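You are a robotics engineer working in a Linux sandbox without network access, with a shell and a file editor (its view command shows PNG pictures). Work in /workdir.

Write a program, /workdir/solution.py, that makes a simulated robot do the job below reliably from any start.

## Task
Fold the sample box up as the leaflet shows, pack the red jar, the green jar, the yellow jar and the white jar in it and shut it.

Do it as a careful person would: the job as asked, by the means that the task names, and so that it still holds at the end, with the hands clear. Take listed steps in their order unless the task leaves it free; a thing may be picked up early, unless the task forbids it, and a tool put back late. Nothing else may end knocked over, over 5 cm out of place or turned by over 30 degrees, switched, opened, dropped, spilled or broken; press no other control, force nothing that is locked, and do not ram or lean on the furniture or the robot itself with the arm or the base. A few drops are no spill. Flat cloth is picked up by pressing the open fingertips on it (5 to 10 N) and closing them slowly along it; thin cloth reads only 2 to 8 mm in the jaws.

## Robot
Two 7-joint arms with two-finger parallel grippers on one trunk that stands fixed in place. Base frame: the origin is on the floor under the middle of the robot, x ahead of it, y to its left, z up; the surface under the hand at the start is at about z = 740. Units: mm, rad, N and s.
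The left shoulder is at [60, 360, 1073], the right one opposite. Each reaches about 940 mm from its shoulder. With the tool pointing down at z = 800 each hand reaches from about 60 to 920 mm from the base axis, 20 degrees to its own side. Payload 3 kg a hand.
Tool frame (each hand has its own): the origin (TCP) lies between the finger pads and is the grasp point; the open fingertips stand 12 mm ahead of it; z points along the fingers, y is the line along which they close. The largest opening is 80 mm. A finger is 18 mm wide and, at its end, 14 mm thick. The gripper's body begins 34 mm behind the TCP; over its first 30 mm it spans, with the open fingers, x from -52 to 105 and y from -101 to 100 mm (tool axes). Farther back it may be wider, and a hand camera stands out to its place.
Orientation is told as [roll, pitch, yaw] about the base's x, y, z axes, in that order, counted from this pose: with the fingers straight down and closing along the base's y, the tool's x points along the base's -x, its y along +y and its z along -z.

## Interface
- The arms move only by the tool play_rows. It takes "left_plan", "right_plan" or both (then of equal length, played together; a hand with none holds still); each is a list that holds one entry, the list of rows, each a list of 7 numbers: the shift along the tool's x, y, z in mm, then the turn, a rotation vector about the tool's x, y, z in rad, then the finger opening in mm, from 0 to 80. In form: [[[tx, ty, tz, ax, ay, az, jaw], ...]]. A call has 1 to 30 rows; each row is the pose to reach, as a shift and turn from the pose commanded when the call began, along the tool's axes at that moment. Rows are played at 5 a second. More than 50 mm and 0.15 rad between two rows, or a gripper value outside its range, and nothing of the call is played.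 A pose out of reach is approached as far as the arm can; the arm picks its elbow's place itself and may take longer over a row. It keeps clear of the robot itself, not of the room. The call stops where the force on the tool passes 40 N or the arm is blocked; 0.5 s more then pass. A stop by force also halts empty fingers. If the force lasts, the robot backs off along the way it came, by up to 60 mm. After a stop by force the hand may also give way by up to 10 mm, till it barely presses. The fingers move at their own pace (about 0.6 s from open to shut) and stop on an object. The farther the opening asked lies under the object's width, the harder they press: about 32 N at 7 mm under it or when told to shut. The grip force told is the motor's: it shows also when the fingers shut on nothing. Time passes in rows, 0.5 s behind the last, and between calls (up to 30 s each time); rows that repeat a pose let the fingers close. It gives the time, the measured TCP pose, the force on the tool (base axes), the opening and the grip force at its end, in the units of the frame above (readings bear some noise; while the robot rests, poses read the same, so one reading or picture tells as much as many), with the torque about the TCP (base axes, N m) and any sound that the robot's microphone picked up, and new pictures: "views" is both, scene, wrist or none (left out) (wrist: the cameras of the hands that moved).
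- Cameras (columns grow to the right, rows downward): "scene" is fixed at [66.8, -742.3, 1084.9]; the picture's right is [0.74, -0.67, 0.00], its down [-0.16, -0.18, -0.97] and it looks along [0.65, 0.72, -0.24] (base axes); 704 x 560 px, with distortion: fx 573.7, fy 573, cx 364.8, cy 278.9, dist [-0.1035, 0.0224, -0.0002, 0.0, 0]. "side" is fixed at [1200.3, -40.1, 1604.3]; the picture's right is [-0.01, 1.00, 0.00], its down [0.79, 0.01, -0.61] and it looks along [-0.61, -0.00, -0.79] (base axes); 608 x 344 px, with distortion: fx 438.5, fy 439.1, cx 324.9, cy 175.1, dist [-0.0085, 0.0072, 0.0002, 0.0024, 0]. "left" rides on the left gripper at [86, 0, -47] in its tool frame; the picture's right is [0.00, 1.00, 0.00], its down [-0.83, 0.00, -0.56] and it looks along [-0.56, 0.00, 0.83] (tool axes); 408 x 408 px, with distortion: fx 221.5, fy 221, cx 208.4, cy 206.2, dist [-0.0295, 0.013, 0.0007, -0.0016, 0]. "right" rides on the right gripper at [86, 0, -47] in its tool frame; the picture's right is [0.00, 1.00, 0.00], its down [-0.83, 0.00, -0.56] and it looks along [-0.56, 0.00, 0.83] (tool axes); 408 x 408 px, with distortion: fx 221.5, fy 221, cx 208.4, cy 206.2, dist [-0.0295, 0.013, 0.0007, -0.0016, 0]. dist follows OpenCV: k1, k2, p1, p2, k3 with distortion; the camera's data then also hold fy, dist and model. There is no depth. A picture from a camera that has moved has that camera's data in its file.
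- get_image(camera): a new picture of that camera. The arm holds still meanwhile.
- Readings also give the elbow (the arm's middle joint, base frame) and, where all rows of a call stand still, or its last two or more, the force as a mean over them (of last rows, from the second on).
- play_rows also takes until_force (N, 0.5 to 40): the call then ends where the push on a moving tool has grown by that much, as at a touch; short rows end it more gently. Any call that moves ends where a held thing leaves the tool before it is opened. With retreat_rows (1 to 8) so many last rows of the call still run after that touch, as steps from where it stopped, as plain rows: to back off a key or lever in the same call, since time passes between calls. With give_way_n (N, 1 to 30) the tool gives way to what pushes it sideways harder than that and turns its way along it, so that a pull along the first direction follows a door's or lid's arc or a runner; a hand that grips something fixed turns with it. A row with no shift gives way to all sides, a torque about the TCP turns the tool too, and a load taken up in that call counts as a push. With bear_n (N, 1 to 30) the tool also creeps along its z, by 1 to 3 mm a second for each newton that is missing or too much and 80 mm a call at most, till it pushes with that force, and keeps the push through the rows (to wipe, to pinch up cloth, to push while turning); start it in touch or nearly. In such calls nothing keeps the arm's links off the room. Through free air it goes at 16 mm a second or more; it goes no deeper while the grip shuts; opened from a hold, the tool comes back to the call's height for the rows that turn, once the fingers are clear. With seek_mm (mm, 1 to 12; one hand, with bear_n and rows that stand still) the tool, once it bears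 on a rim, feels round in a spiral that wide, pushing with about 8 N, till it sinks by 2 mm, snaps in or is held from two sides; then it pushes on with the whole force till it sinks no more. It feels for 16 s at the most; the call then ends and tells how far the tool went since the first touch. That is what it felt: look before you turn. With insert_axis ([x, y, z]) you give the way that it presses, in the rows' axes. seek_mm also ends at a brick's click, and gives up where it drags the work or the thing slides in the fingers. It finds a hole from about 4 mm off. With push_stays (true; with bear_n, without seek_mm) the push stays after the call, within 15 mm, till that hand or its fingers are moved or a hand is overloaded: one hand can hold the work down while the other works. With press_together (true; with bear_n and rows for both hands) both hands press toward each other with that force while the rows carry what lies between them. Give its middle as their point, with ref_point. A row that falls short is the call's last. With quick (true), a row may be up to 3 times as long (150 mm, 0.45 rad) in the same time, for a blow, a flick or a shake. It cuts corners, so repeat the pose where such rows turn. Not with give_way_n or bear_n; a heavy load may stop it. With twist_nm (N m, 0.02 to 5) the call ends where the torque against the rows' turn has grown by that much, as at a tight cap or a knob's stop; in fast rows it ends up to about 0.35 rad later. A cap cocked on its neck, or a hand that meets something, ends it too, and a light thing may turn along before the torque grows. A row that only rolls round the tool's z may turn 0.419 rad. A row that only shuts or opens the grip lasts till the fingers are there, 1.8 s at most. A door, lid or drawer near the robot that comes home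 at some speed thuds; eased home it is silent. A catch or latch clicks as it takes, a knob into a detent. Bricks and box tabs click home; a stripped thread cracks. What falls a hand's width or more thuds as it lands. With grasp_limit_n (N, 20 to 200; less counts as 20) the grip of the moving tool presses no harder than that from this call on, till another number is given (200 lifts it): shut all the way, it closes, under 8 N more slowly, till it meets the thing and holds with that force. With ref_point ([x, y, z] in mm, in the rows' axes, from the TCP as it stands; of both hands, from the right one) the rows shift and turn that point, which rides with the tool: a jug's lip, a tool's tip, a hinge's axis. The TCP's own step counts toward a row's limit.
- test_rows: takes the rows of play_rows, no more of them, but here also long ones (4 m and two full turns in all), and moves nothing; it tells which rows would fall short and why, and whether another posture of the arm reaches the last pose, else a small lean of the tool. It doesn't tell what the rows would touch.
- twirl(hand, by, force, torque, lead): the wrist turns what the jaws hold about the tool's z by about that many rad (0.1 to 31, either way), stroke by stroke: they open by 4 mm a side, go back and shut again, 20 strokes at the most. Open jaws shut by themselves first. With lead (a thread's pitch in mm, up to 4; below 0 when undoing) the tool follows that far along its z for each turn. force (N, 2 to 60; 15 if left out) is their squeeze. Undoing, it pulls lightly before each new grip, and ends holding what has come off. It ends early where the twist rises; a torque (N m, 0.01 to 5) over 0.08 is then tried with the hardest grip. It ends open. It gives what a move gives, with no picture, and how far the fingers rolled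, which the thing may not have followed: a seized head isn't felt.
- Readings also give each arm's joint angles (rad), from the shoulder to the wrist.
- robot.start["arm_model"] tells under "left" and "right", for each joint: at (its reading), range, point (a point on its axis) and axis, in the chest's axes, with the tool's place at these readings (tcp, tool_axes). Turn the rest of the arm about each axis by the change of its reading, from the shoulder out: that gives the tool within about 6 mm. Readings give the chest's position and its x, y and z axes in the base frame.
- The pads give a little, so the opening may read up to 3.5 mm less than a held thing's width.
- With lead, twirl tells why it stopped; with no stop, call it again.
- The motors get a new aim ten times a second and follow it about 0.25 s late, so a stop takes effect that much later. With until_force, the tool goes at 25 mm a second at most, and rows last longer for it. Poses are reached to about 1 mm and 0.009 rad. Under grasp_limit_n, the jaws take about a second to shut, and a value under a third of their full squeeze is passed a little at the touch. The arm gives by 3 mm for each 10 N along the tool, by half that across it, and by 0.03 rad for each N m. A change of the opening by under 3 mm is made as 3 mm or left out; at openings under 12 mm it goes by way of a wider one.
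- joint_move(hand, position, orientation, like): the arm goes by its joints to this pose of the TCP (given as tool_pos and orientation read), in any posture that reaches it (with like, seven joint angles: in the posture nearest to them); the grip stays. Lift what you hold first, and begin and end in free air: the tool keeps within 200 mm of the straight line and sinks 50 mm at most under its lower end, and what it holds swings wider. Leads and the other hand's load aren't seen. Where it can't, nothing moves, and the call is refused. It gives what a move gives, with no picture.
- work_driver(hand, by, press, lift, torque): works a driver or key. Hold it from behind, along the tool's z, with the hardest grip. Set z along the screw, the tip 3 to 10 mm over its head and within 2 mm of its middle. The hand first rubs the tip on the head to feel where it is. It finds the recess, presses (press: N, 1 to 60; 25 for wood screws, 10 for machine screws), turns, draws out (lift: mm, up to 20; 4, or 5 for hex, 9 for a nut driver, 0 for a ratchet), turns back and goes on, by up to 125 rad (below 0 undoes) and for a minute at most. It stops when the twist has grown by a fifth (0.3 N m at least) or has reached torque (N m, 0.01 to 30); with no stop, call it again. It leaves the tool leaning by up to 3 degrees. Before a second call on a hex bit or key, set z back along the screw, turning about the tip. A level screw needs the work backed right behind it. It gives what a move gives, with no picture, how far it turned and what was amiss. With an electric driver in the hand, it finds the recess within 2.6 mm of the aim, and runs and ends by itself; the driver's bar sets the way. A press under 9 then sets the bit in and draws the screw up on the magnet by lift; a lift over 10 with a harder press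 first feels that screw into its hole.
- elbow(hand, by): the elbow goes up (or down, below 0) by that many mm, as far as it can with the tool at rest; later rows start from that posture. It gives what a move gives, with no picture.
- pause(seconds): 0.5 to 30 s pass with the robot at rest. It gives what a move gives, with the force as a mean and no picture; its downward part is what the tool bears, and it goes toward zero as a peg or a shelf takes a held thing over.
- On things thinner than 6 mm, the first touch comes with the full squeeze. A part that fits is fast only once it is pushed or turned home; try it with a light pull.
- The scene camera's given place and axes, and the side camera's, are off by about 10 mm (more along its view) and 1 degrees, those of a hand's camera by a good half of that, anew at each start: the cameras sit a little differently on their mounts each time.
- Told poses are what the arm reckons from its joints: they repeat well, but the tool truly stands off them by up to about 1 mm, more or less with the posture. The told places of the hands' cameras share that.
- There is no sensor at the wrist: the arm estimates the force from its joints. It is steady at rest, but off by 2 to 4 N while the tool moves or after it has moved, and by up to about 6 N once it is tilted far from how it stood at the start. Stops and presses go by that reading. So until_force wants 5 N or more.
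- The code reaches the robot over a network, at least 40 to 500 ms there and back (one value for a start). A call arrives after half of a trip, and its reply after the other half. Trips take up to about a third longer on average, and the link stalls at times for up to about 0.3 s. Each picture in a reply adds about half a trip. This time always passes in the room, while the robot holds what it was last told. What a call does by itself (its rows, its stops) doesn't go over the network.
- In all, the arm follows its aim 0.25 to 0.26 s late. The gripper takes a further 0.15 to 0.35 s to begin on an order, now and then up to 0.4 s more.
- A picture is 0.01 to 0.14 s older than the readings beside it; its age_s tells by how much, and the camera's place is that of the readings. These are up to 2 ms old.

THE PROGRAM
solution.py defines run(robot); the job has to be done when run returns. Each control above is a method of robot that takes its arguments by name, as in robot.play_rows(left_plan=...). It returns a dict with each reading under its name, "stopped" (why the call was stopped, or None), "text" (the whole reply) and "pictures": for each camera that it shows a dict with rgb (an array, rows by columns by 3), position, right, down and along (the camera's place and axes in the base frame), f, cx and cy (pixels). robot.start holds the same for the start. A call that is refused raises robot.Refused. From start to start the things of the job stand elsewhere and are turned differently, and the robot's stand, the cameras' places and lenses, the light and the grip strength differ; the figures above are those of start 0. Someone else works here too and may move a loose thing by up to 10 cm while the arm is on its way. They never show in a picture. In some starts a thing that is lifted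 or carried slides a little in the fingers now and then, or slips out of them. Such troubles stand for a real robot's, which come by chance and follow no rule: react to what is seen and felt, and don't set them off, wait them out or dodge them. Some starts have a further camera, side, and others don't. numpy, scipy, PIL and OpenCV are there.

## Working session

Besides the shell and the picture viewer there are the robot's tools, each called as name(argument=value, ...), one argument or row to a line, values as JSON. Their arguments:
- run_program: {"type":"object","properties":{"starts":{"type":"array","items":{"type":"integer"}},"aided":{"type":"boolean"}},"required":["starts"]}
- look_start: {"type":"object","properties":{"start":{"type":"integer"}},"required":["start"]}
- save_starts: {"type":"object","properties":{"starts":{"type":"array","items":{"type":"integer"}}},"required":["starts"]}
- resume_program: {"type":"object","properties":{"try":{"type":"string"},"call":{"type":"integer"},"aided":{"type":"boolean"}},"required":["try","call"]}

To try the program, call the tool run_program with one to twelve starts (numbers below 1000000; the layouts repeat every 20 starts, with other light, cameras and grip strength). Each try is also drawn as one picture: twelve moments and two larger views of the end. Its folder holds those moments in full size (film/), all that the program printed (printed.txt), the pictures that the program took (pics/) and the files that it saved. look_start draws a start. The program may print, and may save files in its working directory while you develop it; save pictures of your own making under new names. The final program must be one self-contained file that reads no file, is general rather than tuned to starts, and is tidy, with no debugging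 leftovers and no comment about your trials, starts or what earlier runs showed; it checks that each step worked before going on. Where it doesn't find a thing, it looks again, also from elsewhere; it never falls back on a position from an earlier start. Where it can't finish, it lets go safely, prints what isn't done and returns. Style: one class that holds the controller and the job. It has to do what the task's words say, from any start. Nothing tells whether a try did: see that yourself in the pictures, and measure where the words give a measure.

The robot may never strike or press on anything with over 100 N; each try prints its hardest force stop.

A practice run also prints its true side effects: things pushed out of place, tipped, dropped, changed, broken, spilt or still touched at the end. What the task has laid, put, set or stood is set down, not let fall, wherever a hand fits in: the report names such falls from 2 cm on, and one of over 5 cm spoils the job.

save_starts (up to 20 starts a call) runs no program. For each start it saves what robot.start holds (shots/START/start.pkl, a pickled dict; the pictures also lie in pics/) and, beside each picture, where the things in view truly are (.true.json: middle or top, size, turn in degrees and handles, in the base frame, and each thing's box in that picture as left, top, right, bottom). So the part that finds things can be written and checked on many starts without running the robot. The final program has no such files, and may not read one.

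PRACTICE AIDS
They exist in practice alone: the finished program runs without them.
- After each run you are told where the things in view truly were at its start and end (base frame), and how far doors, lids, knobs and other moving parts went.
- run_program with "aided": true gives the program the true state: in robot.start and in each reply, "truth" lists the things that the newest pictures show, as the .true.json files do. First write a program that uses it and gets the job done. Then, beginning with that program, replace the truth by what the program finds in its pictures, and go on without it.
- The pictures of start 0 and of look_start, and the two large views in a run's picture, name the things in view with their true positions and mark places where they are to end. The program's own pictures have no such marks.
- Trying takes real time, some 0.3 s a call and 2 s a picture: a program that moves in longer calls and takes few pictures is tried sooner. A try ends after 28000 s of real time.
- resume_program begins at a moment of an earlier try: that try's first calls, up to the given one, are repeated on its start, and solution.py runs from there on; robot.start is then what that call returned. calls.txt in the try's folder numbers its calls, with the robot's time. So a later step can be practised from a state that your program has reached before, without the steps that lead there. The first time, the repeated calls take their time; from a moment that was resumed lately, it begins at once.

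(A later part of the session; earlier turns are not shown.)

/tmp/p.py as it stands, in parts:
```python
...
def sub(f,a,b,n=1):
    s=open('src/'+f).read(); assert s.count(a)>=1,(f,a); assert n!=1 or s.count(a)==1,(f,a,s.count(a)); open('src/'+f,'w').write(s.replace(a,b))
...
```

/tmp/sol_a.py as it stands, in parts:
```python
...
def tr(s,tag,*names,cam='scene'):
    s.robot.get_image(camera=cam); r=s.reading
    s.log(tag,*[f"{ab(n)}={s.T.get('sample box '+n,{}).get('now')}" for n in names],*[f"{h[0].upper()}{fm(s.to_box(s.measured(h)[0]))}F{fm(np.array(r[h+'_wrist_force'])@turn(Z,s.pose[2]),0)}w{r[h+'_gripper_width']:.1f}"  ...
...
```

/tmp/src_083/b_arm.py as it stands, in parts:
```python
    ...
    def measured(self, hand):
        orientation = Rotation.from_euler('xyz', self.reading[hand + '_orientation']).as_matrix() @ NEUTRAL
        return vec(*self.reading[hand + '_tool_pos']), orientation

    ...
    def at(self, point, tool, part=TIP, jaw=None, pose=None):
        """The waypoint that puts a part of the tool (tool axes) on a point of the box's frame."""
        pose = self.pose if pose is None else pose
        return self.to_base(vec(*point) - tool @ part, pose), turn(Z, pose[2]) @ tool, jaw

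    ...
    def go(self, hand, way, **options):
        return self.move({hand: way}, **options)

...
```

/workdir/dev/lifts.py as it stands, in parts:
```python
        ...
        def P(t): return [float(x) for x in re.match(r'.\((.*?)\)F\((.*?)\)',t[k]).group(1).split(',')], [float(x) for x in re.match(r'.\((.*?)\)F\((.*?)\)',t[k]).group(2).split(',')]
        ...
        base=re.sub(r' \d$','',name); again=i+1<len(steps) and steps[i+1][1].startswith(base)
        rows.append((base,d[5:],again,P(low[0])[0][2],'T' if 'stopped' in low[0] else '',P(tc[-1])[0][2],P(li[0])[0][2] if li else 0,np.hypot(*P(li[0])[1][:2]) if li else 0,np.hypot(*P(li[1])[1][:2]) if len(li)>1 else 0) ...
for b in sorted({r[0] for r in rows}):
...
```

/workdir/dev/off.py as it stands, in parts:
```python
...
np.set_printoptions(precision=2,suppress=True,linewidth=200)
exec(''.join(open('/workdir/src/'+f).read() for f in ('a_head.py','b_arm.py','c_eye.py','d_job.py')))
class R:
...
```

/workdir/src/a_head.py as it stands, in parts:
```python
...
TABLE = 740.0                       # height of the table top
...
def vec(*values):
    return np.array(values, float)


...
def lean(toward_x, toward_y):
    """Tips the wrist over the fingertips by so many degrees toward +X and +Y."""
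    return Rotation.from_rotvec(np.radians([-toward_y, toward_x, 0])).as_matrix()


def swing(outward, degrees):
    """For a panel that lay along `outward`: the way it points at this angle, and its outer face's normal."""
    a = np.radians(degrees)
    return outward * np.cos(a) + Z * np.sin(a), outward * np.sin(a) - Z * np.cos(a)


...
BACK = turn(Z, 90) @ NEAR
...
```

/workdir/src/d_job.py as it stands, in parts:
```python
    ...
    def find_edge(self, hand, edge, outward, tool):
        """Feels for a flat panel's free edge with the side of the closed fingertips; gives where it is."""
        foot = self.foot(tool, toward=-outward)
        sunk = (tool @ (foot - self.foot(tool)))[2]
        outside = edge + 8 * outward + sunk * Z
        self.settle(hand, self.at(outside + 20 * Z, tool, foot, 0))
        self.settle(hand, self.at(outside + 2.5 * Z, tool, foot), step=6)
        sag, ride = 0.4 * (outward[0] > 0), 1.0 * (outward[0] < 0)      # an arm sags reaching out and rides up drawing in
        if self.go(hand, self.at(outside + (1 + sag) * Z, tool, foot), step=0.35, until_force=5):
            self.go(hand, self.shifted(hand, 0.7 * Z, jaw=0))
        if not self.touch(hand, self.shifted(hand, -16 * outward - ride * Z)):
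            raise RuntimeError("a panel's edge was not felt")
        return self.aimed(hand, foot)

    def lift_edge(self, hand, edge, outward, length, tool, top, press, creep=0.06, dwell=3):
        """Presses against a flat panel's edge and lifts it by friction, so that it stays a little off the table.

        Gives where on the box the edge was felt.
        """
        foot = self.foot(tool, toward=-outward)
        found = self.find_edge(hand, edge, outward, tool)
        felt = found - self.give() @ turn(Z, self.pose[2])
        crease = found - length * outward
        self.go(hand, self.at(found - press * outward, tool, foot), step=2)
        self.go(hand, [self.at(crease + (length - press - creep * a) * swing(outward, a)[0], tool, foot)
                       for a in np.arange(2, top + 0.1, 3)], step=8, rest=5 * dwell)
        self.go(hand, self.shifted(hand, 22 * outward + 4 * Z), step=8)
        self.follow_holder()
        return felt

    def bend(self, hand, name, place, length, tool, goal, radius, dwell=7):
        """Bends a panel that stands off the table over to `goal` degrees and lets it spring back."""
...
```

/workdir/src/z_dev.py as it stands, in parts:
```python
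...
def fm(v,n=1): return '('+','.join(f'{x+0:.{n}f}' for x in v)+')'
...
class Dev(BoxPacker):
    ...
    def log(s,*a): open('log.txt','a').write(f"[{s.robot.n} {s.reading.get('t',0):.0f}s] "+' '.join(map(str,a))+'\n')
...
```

View /workdir/runs/085_start64/film.png

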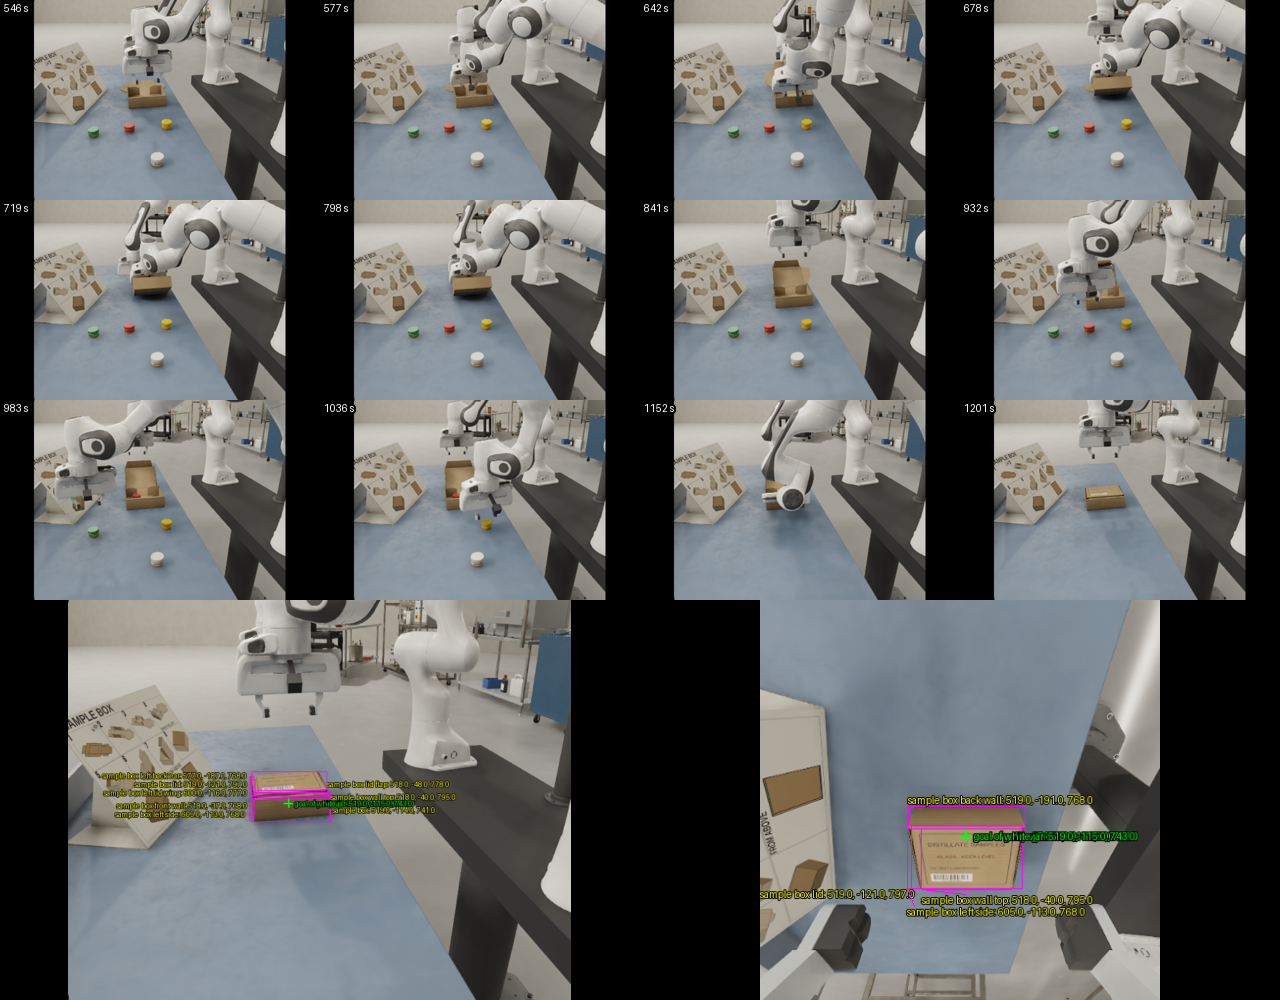

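```bash
cd /workdir && sed -n '57,94p;122,138p' runs/085_start64/trace.txt | cut -c1-150 | sed 's/play_rows play<//; s/stopped in row/ST/'; grep -n "near wing" runs/07[568]_start*/log.txt | head -30
```

```text
57 681.6 press<hold L(-0.3,167.1,16.7)F(4,-3,21)w46q0.5 R(0.9,200.7,261.8)F(-1,-0,-2)w80q-0.1  
58 683.8 crease<fold_edges L(-0.3,167.1,16.8)F(2,-2,20)w46q0.5 R(-138.0,247.6,95.1)F(-2,1,-3)w0q-0.2  
59 685.2 settle<find_edge L(-0.3,167.1,16.8)F(2,-1,21)w46q0.5 R(-149.9,239.2,33.6)F(-3,-0,-2)w0q-0.1  
60 686.9 settle<find_edge L(-0.3,167.1,16.8)F(1,-1,21)w46q0.5 R(-150.0,238.6,17.5)F(-2,0,-2)w0q-0.1  
61 689.2 find_edge<lift_edge L(-0.3,167.1,16.8)F(2,-1,21)w46q0.5 R(-148.9,238.8,15.4)F(-3,-1,-0)w0q-0.1  
62 692.7 touch<find_edge L(-0.3,167.2,16.8)F(2,-1,21)w46q0.5 R(-138.5,238.6,15.0)F(-5,-1,-2)w0q-0.1 ST 13 (right hand): the
63 694.5 touch<find_edge L(-0.3,167.2,16.8)F(2,-1,21)w46q0.5 R(-138.4,238.7,14.9)F(-6,-1,-3)w0q-0.1 ST 4 (right hand): the 
64 695.9 lift_edge<crease L(0.1,167.4,16.7)F(5,-4,24)w46q0.5 R(-136.9,239.4,15.4)F(-14,1,-3)w0q-0.1  
65 702.4 lift_edge<crease L(0.4,167.6,16.9)F(4,-3,22)w46q0.5 R(-126.5,239.6,41.0)F(-12,2,-0)w0q-0.1  
66 703.9 lift_edge<crease L(0.4,167.6,17.0)F(4,-3,22)w46q0.5 R(-145.1,238.4,42.7)F(-0,1,-4)w0q-0.1  
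67 705.2 bend<crease L(-0.3,167.1,17.0)F(3,-2,21)w46q0.5 R(-147.2,237.9,89.0)F(-1,-0,-3)w0q-0.1  
68 706.5 bend<crease L(-0.3,167.1,17.0)F(4,-2,22)w46q0.5 R(-147.6,239.1,36.4)F(-1,-0,-2)w0q-0.1  
69 707.9 bend<crease L(-0.3,167.1,17.0)F(4,-3,22)w46q0.5 R(-147.6,238.5,16.4)F(-1,0,0)w0q-0.1  
70 711.5 touch<bend L(-0.4,167.2,17.0)F(3,-2,21)w46q0.5 R(-136.4,238.0,16.7)F(-3,0,-1)w0q-0.1 ST 13 (right hand): the force
71 712.9 touch<bend L(-0.4,167.2,17.0)F(3,-2,22)w46q0.5 R(-135.1,238.0,17.0)F(-8,-1,-0)w0q-0.1  
72 718.8 bend<crease L(-0.4,167.2,17.0)F(3,-1,21)w46q0.5 R(-66.7,238.1,30.6)F(-2,0,4)w0q-0.0  
73 726.6 pause wait<bend<crease<fold_edges<a L(-0.5,167.3,17.0)F(3,-1,21)w46q0.5 R(-66.4,238.1,29.7)F(-2,0,3)w0q-0.0  
74 728.7 bend<crease L(-0.6,167.3,17.0)F(3,-1,21)w46q0.5 R(-111.4,237.8,44.8)F(-1,-0,-2)w0q-0.1  
75 730.0 bend<crease L(-0.6,167.3,17.0)F(2,-2,21)w46q0.5 R(-117.1,238.2,89.4)F(-2,-1,-3)w0q-0.1  
76 732.3 crease<fold_edges L(-0.6,167.4,17.0)F(2,-2,22)w46q0.5 R(138.9,245.7,94.9)F(-4,0,-2)w0q-0.1  
77 733.8 settle<find_edge L(-0.7,167.4,16.9)F(2,-2,22)w46q0.5 R(150.5,236.6,33.0)F(-2,0,-1)w0q-0.0  
78 735.4 settle<find_edge L(-0.7,167.4,16.9)F(4,-1,22)w46q0.5 R(149.4,239.1,16.4)F(-4,1,-2)w0q-0.1  
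79 736.9 find_edge<lift_edge L(-0.7,167.4,16.9)F(3,-1,22)w46q0.5 R(149.7,238.9,16.7)F(-3,1,-2)w0q-0.1  
80 739.7 touch<find_edge L(-0.8,167.4,16.9)F(3,-1,22)w46q0.5 R(142.3,238.8,16.1)F(-1,0,-2)w0q-0.1 ST 9 (right hand): the fo
81 741.3 touch<find_edge L(-1.2,167.5,16.9)F(1,0,22)w46q0.5 R(141.8,239.0,16.2)F(-1,1,-0)w0q-0.1 ST 4 (right hand): the for
82 742.8 lift_edge<crease L(-1.6,167.4,16.9)F(0,1,22)w46q0.5 R(140.2,239.1,16.1)F(7,2,1)w0q-0.1  
83 749.3 lift_edge<crease L(-2.4,167.7,16.9)F(-1,0,22)w46q0.5 R(126.1,238.8,40.4)F(-2,-1,-3)w0q-0.1  
84 750.7 lift_edge<crease L(-2.4,167.7,16.9)F(-1,0,21)w46q0.5 R(148.2,239.0,43.9)F(-3,0,-2)w0q-0.1  
85 752.2 bend<crease L(-0.3,167.1,16.9)F(-1,-0,22)w46q0.5 R(147.3,238.8,89.9)F(-2,-1,-2)w0q-0.2  
86 753.5 bend<crease L(-0.3,167.1,16.9)F(0,1,22)w46q0.5 R(147.4,239.1,36.4)F(-1,-1,-1)w0q-0.1  
87 754.9 bend<crease L(-0.3,167.2,16.9)F(-1,1,21)w46q0.5 R(148.1,238.5,16.8)F(-1,-0,-2)w0q-0.1  
88 757.6 touch<bend L(-0.3,167.2,16.9)F(-1,0,22)w46q0.5 R(141.5,239.0,16.9)F(-1,0,-2)w0q-0.1 ST 9 (right hand): the force o
89 759.3 touch<bend L(-0.4,167.2,16.9)F(-1,0,21)w46q0.5 R(141.4,239.0,17.2)F(-1,0,-2)w0q-0.1 ST 4 (right hand): the force o
90 765.1 bend<crease L(-2.7,166.7,17.1)F(-3,1,22)w46q0.5 R(68.0,238.3,29.0)F(-1,1,0)w0q-0.1  
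91 773.0 pause wait<bend<crease<fold_edges<a L(-2.7,166.7,17.1)F(-3,1,22)w46q0.5 R(67.9,238.4,29.2)F(-1,1,-0)w0q-0.1  
92 775.1 bend<crease L(-2.6,166.6,17.1)F(-3,1,22)w46q0.5 R(112.5,239.2,45.5)F(-3,-0,-3)w0q-0.1  
93 776.3 bend<crease L(-2.6,166.6,17.1)F(-4,1,21)w46q0.5 R(118.5,238.9,90.7)F(-3,0,-3)w0q-0.2  
94 778.2 bend<fold_edges L(-2.6,166.6,17.1)F(-3,2,22)w46q0.5 R(-1.0,336.1,82.7)F(-2,-1,-2)w0q-0.3  
122 846.0 hold<hold_lid L(-0.4,134.5,80.7)F(-1,1,0)w46q0.6 R(1.1,200.3,262.4)F(-2,-1,-1)w80q-0.1  
123 None get_image photos<check_unmoved<hold<hold_lid<fold_edges   
124 849.8 hold<hold_lid L(-0.7,166.8,20.1)F(-1,0,2)w46q0.6 R(1.2,200.4,262.4)F(-1,-1,-0)w80q-0.1  
125 852.7 hold<hold_lid L(0.1,166.4,17.5)F(-2,1,3)w46q0.6 R(1.2,200.4,262.4)F(-1,-1,-1)w80q-0.1 ST 10 (left hand): the forc
126 854.4 hold<hold_lid L(0.0,166.4,17.4)F(-1,0,6)w46q0.6 R(1.3,200.3,262.5)F(-1,-1,-1)w80q-0.1  
127 856.3 press<hold L(-0.1,166.6,17.0)F(4,-7,22)w46q0.6 R(1.6,200.1,262.7)F(-1,-1,-1)w80q-0.1  
128 858.4 bend<crease L(-0.2,166.7,17.0)F(4,-6,23)w46q0.6 R(149.0,239.3,89.9)F(-1,-0,-2)w0q-0.4  
129 859.7 bend<crease L(-0.2,166.8,17.1)F(4,-4,22)w46q0.6 R(147.8,238.7,36.3)F(-2,1,-2)w0q-0.4  
130 861.1 bend<crease L(-0.3,166.8,17.1)F(4,-4,22)w46q0.6 R(148.2,238.5,17.0)F(-1,2,-0)w0q-0.4  
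131 864.1 touch<bend L(-0.5,167.5,17.0)F(2,-3,21)w46q0.6 R(140.6,239.3,16.9)F(2,1,-2)w0q-0.4 ST 10 (right hand): the force 
132 866.1 touch<bend L(-1.5,167.4,17.0)F(0,-2,20)w46q0.6 R(139.3,239.6,16.9)F(1,2,-2)w0q-0.4 ST 6 (right hand): the force o
133 872.0 bend<crease L(-1.7,167.5,17.0)F(-0,-2,22)w46q0.6 R(66.3,239.3,30.9)F(1,4,1)w0q-0.4  
134 879.8 pause wait<bend<crease<fold_edges<a L(-1.8,167.5,17.0)F(-0,-2,22)w46q0.6 R(66.2,239.2,30.8)F(1,3,1)w0q-0.4  
135 881.9 bend<crease L(-1.8,167.6,17.0)F(-1,-3,21)w46q0.6 R(110.5,239.1,45.2)F(-3,0,-3)w0q-0.4  
136 883.2 bend<crease L(-1.8,167.6,17.0)F(-1,-5,22)w46q0.6 R(117.4,239.0,89.9)F(-3,-1,-3)w0q-0.5  
137 885.2 fold_edges<a L(-1.8,167.6,17.0)F(-0,-2,21)w46q0.6 R(0.6,329.3,213.4)F(-0,-0,-2)w0q-0.3  
138 886.5 rise<fold_edges<a L(0.1,166.3,17.4)F(-2,1,3)w46q0.6 R(0.5,329.4,213.0)F(0,-1,-2)w0q-0.3  
runs/075_start57/log.txt:46:[312 686s] == fold the near wing 
runs/075_start58/log.txt:42:[311 568s] == fold the near wing 
runs/075_start59/log.txt:44:[320 622s] == fold the near wing 
runs/075_start60/log.txt:38:[284 558s] == fold the near wing 
runs/075_start61/log.txt:37:[283 615s] == fold the near wing 
runs/075_start62/log.txt:49:[361 675s] == fold the near wing 
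runs/076_start63/log.txt:43:[321 551s] == fold the near wing 
runs/076_start63/log.txt:51:[352 592s] == fold the near wing 1
runs/076_start64/log.txt:41:[305 631s] == fold the near wing 
runs/076_start65/log.txt:39:[290 571s] == fold the near wing 
runs/076_start66/log.txt:37:[277 506s] == fold the near wing 
runs/076_start67/log.txt:45:[331 685s] == fold the near wing 
runs/076_start68/log.txt:41:[310 568s] == fold the near wing 
```

```bash
cd /workdir && python3 dev/lifts.py 070 071 072 073 074 075 076 2>&1 | cut -c1-220
```

```text
fold the far wing 20 touched 0 ok: low/touch/press z, Fpress, Ftop min [15.1 14.5 15.1  7.1  7.6] med [15.6 15.2 16.  10.3 10.7] max [16.5 16.4 17.6 13.  12. ]
    FAIL 074_start52 (16.1, '', 17.2, 0) 0 0
    FAIL 074_start52 (16.0, '', 16.8, 17.4) 11 1
fold the flap 18 touched 0 ok: low/touch/press z, Fpress, Ftop min [12.3 12.7 12.5  8.  10. ] med [13.2 13.3 13.1 11.1 14. ] max [13.6 13.9 13.7 13.2 16. ]
fold the near wing 19 touched 0 ok: low/touch/press z, Fpress, Ftop min [15.2 15.1 15.   6.1  0. ] med [15.8 16.  15.6  8.4  9.7] max [16.5 17.  16.3 11.4 12.6]
    FAIL 076_start63 (15.1, '', 18.5, 0) 0 0
lift the far side 18 touched 0 ok: low/touch/press z, Fpress, Ftop min [13.8 13.7 14.2  7.   2.2] med [15.  14.2 15.4  9.4  9.4] max [15.8 15.7 16.5 12.2 12.4]
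lift the near side 18 touched 0 ok: low/touch/press z, Fpress, Ftop min [14.2 14.3 14.   3.6  6.7] med [14.8 15.  14.6  7.4  8.9] max [15.5 15.7 15.3  9.5 11.7]
roll the front wall over the ears 18 touched 0 ok: low/touch/press z, Fpress, Ftop min [12.4 12.3 12.3  2.2  2. ] med [13.2 12.8 12.8  3.6  4.3] max [13.9 13.6 13.3  6.1  6.3]
```

```bash
cd /workdir && dev/x runs/085_start64/state_051.pkl <<'E'
N=('right lid wing','lid')
s.holder,s.held_at,s.push='left',s.measured('left')[0],22
tool=lean(0,20)@BACK; outward=X; length=45.5; press=4.3; creep=0.06
edge=vec(82+45.5,243,0)
foot=s.foot(tool,toward=-outward)
found=s.find_edge('right',edge,outward,tool); s.log('found',fm(found))
tr(s,'touch',*N,cam='right')
crease=found-length*outward
s.go('right',s.at(found-press*outward,tool,foot),step=2)
tr(s,'press',*N,cam='right')
for a in (2,5,8,14,20,26,32,38):
    s.go('right',s.at(crease+(length-press-creep*a)*swing(outward,a)[0],tool,foot),step=8)
    tr(s,f'a{a}',*N,cam='right')
b=s.T['sample box']; s.log(b['yaw'])
E
```

```text
(no output)
```

resume_program(
  try="085_start64",
  call=340,
  aided=true,
)

```text
start 64: the program ran to its end; ended at 758 s after 24 calls; force stops 0; side effects: sample box lid is still touched; picture: runs/086_start64/film.png
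truly, at the start (base frame, mm): sample box middle [493.0, -123.0, 741.0], turned -171.0 degrees; red jar middle [601.0, 144.0, 755.0], turned 68.0 degrees; sample box inside top [493.0, -124.0, 743.0], turned -171.0 degrees; green jar middle [733.0, 152.0, 755.0], turned -144.0 degrees; yellow jar middle [458.0, 145.0, 755.0], turned -33.0 degrees; white jar middle [527.0, 349.0, 755.0], turned -173.0 degrees; sample box left back ear middle [620.0, -207.0, 741.0], turned to 0.0 degrees (shut 90.0, open 0.0); sample box left side middle [605.0, -105.0, 741.0], turned to -0.0 degrees (shut 90.0, open 0.0); box leaflet middle [854.0, -175.0, 873.0], turned -107.0 degrees; sample box left lid wing middle [625.0, -309.0, 741.0], turned to 0.0 degrees (shut 90.0, open 0.0); sample box back wall middle [509.0, -225.0, 741.0], turned to -0.0 degrees (shut 90.0, open 0.0); sample box left front ear middle [589.0, -4.0, 741.0], turned to -0.0 degrees (shut 90.0, open 0.0); sample box lid middle [524.0, -322.0, 741.0], turned to 0.0 degrees (shut 90.0, open 0.0); sample box front wall middle [477.0, -21.0, 741.0], turned to -0.0 degrees (shut 90.0, open 0.0); sample box wall top middle [473.0, 9.0, 741.0], turned to -0.0 degrees (shut 90.0, open 0.0); sample box right back ear middle [397.0, -241.0, 741.0], turned to 0.0 degrees (shut 90.0, open 0.0)
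truly, at the end (base frame, mm): sample box middle [476.0, -142.0, 784.0], turned -180.0 degrees; red jar middle [601.0, 144.0, 755.0], turned 68.0 degrees; sample box inside top [476.0, -144.0, 784.0], turned -180.0 degrees; green jar middle [733.0, 152.0, 755.0], turned -144.0 degrees; yellow jar middle [458.0, 145.0, 755.0], turned -33.0 degrees; white jar middle [527.0, 349.0, 755.0], turned -173.0 degrees; sample box lid middle [478.0, -331.0, 741.0], turned to 1.4 degrees (shut 90.0, open 0.0); sample box right lid wing middle [376.0, -335.0, 744.0], turned to 6.7 degrees (shut 90.0, open 0.0); sample box back wall middle [477.0, -233.0, 742.0], turned to 31.1 degrees (shut 90.0, open 0.0); sample box left lid wing middle [559.0, -334.0, 762.0], turned to 91.3 degrees (shut 90.0, open 0.0); sample box left back ear middle [535.0, -219.0, 766.0], turned to 87.1 degrees (shut 90.0, open 0.0); sample box right back ear middle [419.0, -220.0, 766.0], turned to 86.1 degrees (shut 90.0, open 0.0); sample box lid flap middle [478.0, -423.0, 749.0], turned to 19.6 degrees (shut 90.0, open 0.0); sample box left side middle [563.0, -156.0, 806.0], turned to 89.1 degrees (shut 90.0, open 0.0); sample box right side middle [390.0, -157.0, 806.0], turned to 89.1 degrees (shut 90.0, open 0.0); sample box wall top middle [476.0, -108.0, 868.0], turned to 89.2 degrees (shut 90.0, open 0.0)
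truly, parts that move: sample box left back ear turns from 90 (shut) to 0 (open) degrees: 0 at the start, 0 to 87.9 on the way, 87.1 at the end; sample box left side turns from 90 (shut) to 0 (open) degrees: -0 at the start, -0 to 89.2 on the way, 89.1 at the end; sample box left lid wing turns from 90 (shut) to 0 (open) degrees: 0 at the start, 0 to 154.1 on the way, 91.3 at the end; sample box back wall turns from 90 (shut) to 0 (open) degrees: -0 at the start, -0.2 to 33.5 on the way, 31.1 at the end; sample box left front ear turns from 90 (shut) to 0 (open) degrees: -0 at the start, -0 to 90.7 on the way, 89.6 at the end; sample box lid turns from 90 (shut) to 0 (open) degrees: 0 at the start, 0 to 17.7 on the way, 1.4 at the end; sample box front wall turns from 90 (shut) to 0 (open) degrees: -0 at the start, -0 to 90.5 on the way, 89.5 at the end; sample box wall top turns from 90 (shut) to 0 (open) degrees: -0 at the start, -0 to 89.3 on the way, 89.2 at the end
```

```bash
cd /workdir && cat runs/086_start64/log.txt | cut -c1-200; head -8 runs/086_start64/trace.txt | cut -c1-170
```

```text
[5 742s] found (127.9,243.0,1.4)
[6 742s] touch rlw=0.3 lid=1.5 L(-0.8,168.1,16.9)F(1,1,21)w46.0 R(141.9,238.2,16.1)F(-2,2,-2)w0.0
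[8 744s] press rlw=0.0 lid=1.5 L(-1.1,168.1,16.9)F(-0,1,21)w46.0 R(140.6,238.4,16.0)F(7,-0,-0)w0.0
[10 745s] a2 rlw=0.9 lid=1.5 L(-1.2,168.1,16.9)F(-0,1,21)w46.0 R(140.4,238.4,16.7)F(6,2,-3)w0.0
[12 747s] a5 rlw=3.5 lid=1.4 L(-1.6,168.1,17.0)F(-1,1,21)w46.0 R(139.8,238.6,18.3)F(6,3,-4)w0.0
[14 749s] a8 rlw=6.1 lid=1.4 L(-1.7,168.1,17.0)F(-1,2,20)w46.0 R(139.4,238.7,20.7)F(4,1,-3)w0.0
[16 750s] a14 rlw=10.4 lid=1.4 L(-1.7,168.0,17.0)F(-1,1,21)w46.0 R(138.5,238.9,23.9)F(6,2,-5)w0.0
[18 752s] a20 rlw=16.3 lid=1.4 L(-2.1,168.0,17.0)F(-2,2,21)w46.0 R(136.6,238.9,28.5)F(6,3,-5)w0.0
[20 753s] a26 rlw=21.7 lid=1.4 L(-2.5,168.1,16.9)F(-2,1,21)w46.0 R(134.9,239.1,32.1)F(7,0,-5)w0.0
[22 755s] a32 rlw=6.7 lid=1.4 L(-2.5,168.1,16.9)F(-2,0,21)w46.0 R(132.7,238.9,36.0)F(9,1,-4)w0.0
[24 757s] a38 rlw=6.7 lid=1.4 L(-2.5,168.1,16.9)F(-2,0,21)w46.0 R(127.2,238.1,40.2)F(-2,-0,-2)w0.0
[24 757s] -180.0
[24 757s] end
1 733.8 play_rows play<settle<find_edge L(-0.1,167.8,17.0)F(2,-1,22)w46q0.5 R(149.2,238.1,33.9)F(-1,-0,-0)w0q-0.0  
2 735.4 play_rows play<settle<find_edge L(-0.1,167.8,17.0)F(3,-0,22)w46q0.5 R(149.8,239.5,17.2)F(-4,0,-2)w0q-0.1  
3 737.3 play_rows play<find_edge<experiment L(-0.1,167.8,17.0)F(3,-1,22)w46q0.5 R(148.9,238.7,16.1)F(-1,1,-2)w0q-0.1  
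4 740.0 play_rows play<touch<find_edge L(-0.2,167.8,17.0)F(3,-1,22)w46q0.5 R(142.6,237.8,16.5)F(1,-0,-2)w0q-0.1 stopped in row 9 (right hand): the force on the tool chang
5 741.7 play_rows play<touch<find_edge L(-0.8,168.1,16.9)F(1,1,21)w46q0.5 R(141.9,238.2,16.1)F(-2,2,-2)w0q-0.1 stopped in row 4 (right hand): the force on the tool change
6 None get_image tr<experiment<<module><_run_code   
7 743.8 play_rows play<experiment L(-1.1,168.1,16.9)F(-0,1,21)w46q0.5 R(140.6,238.4,16.0)F(7,-0,-0)w0q-0.1  
8 None get_image tr<experiment<<module><_run_code   
```

```bash
cd /workdir && python3 - <<'E'
import sys; sys.path.insert(0,'/tmp')
from p import *
sub('d_job.py',"""        sunk = (tool @ (foot - self.foot(tool)))[2]
        outside = edge + 8 * outward + sunk * Z
""","""        outside = edge + 8 * outward
""")
sub('d_job.py',"""        crease = found - length * outward
        self.go(hand, self.at(found - press * outward, tool, foot), step=2)
""","""        self.go(hand, self.at(found - press * outward, tool, foot), step=2)
        position, orientation = self.measured(hand)
        too_high = (position + orientation @ foot)[2] - TABLE - 0.8
        if too_high > 0.6:      # the edge would slip off the fingertips
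            found = found - min(too_high, 2) * Z
            self.go(hand, [self.at(found + out * outward, tool, foot) for out in (1.5, 1.5, -press)], step=2)
        crease = found - length * outward
""")
E
dev/mk; python3 - <<'E'
import re
s=open('/workdir/dev/lifts.py').read()
s=s.replace("P(li[0])[0][2] if li else 0,np.hypot(*P(li[0])[1][:2]) if li else 0,np.hypot(*P(li[1])[1][:2]) if len(li)>1 else 0","P(li[-3])[0][2] if li else 0,np.hypot(*P(li[-3])[1][:2]) if li else 0,np.hypot(*P(li[-2])[1][:2]) if len(li)>1 else 0")
open('/workdir/dev/lifts.py','w').write(s)
E
```

```text
(no output)
```

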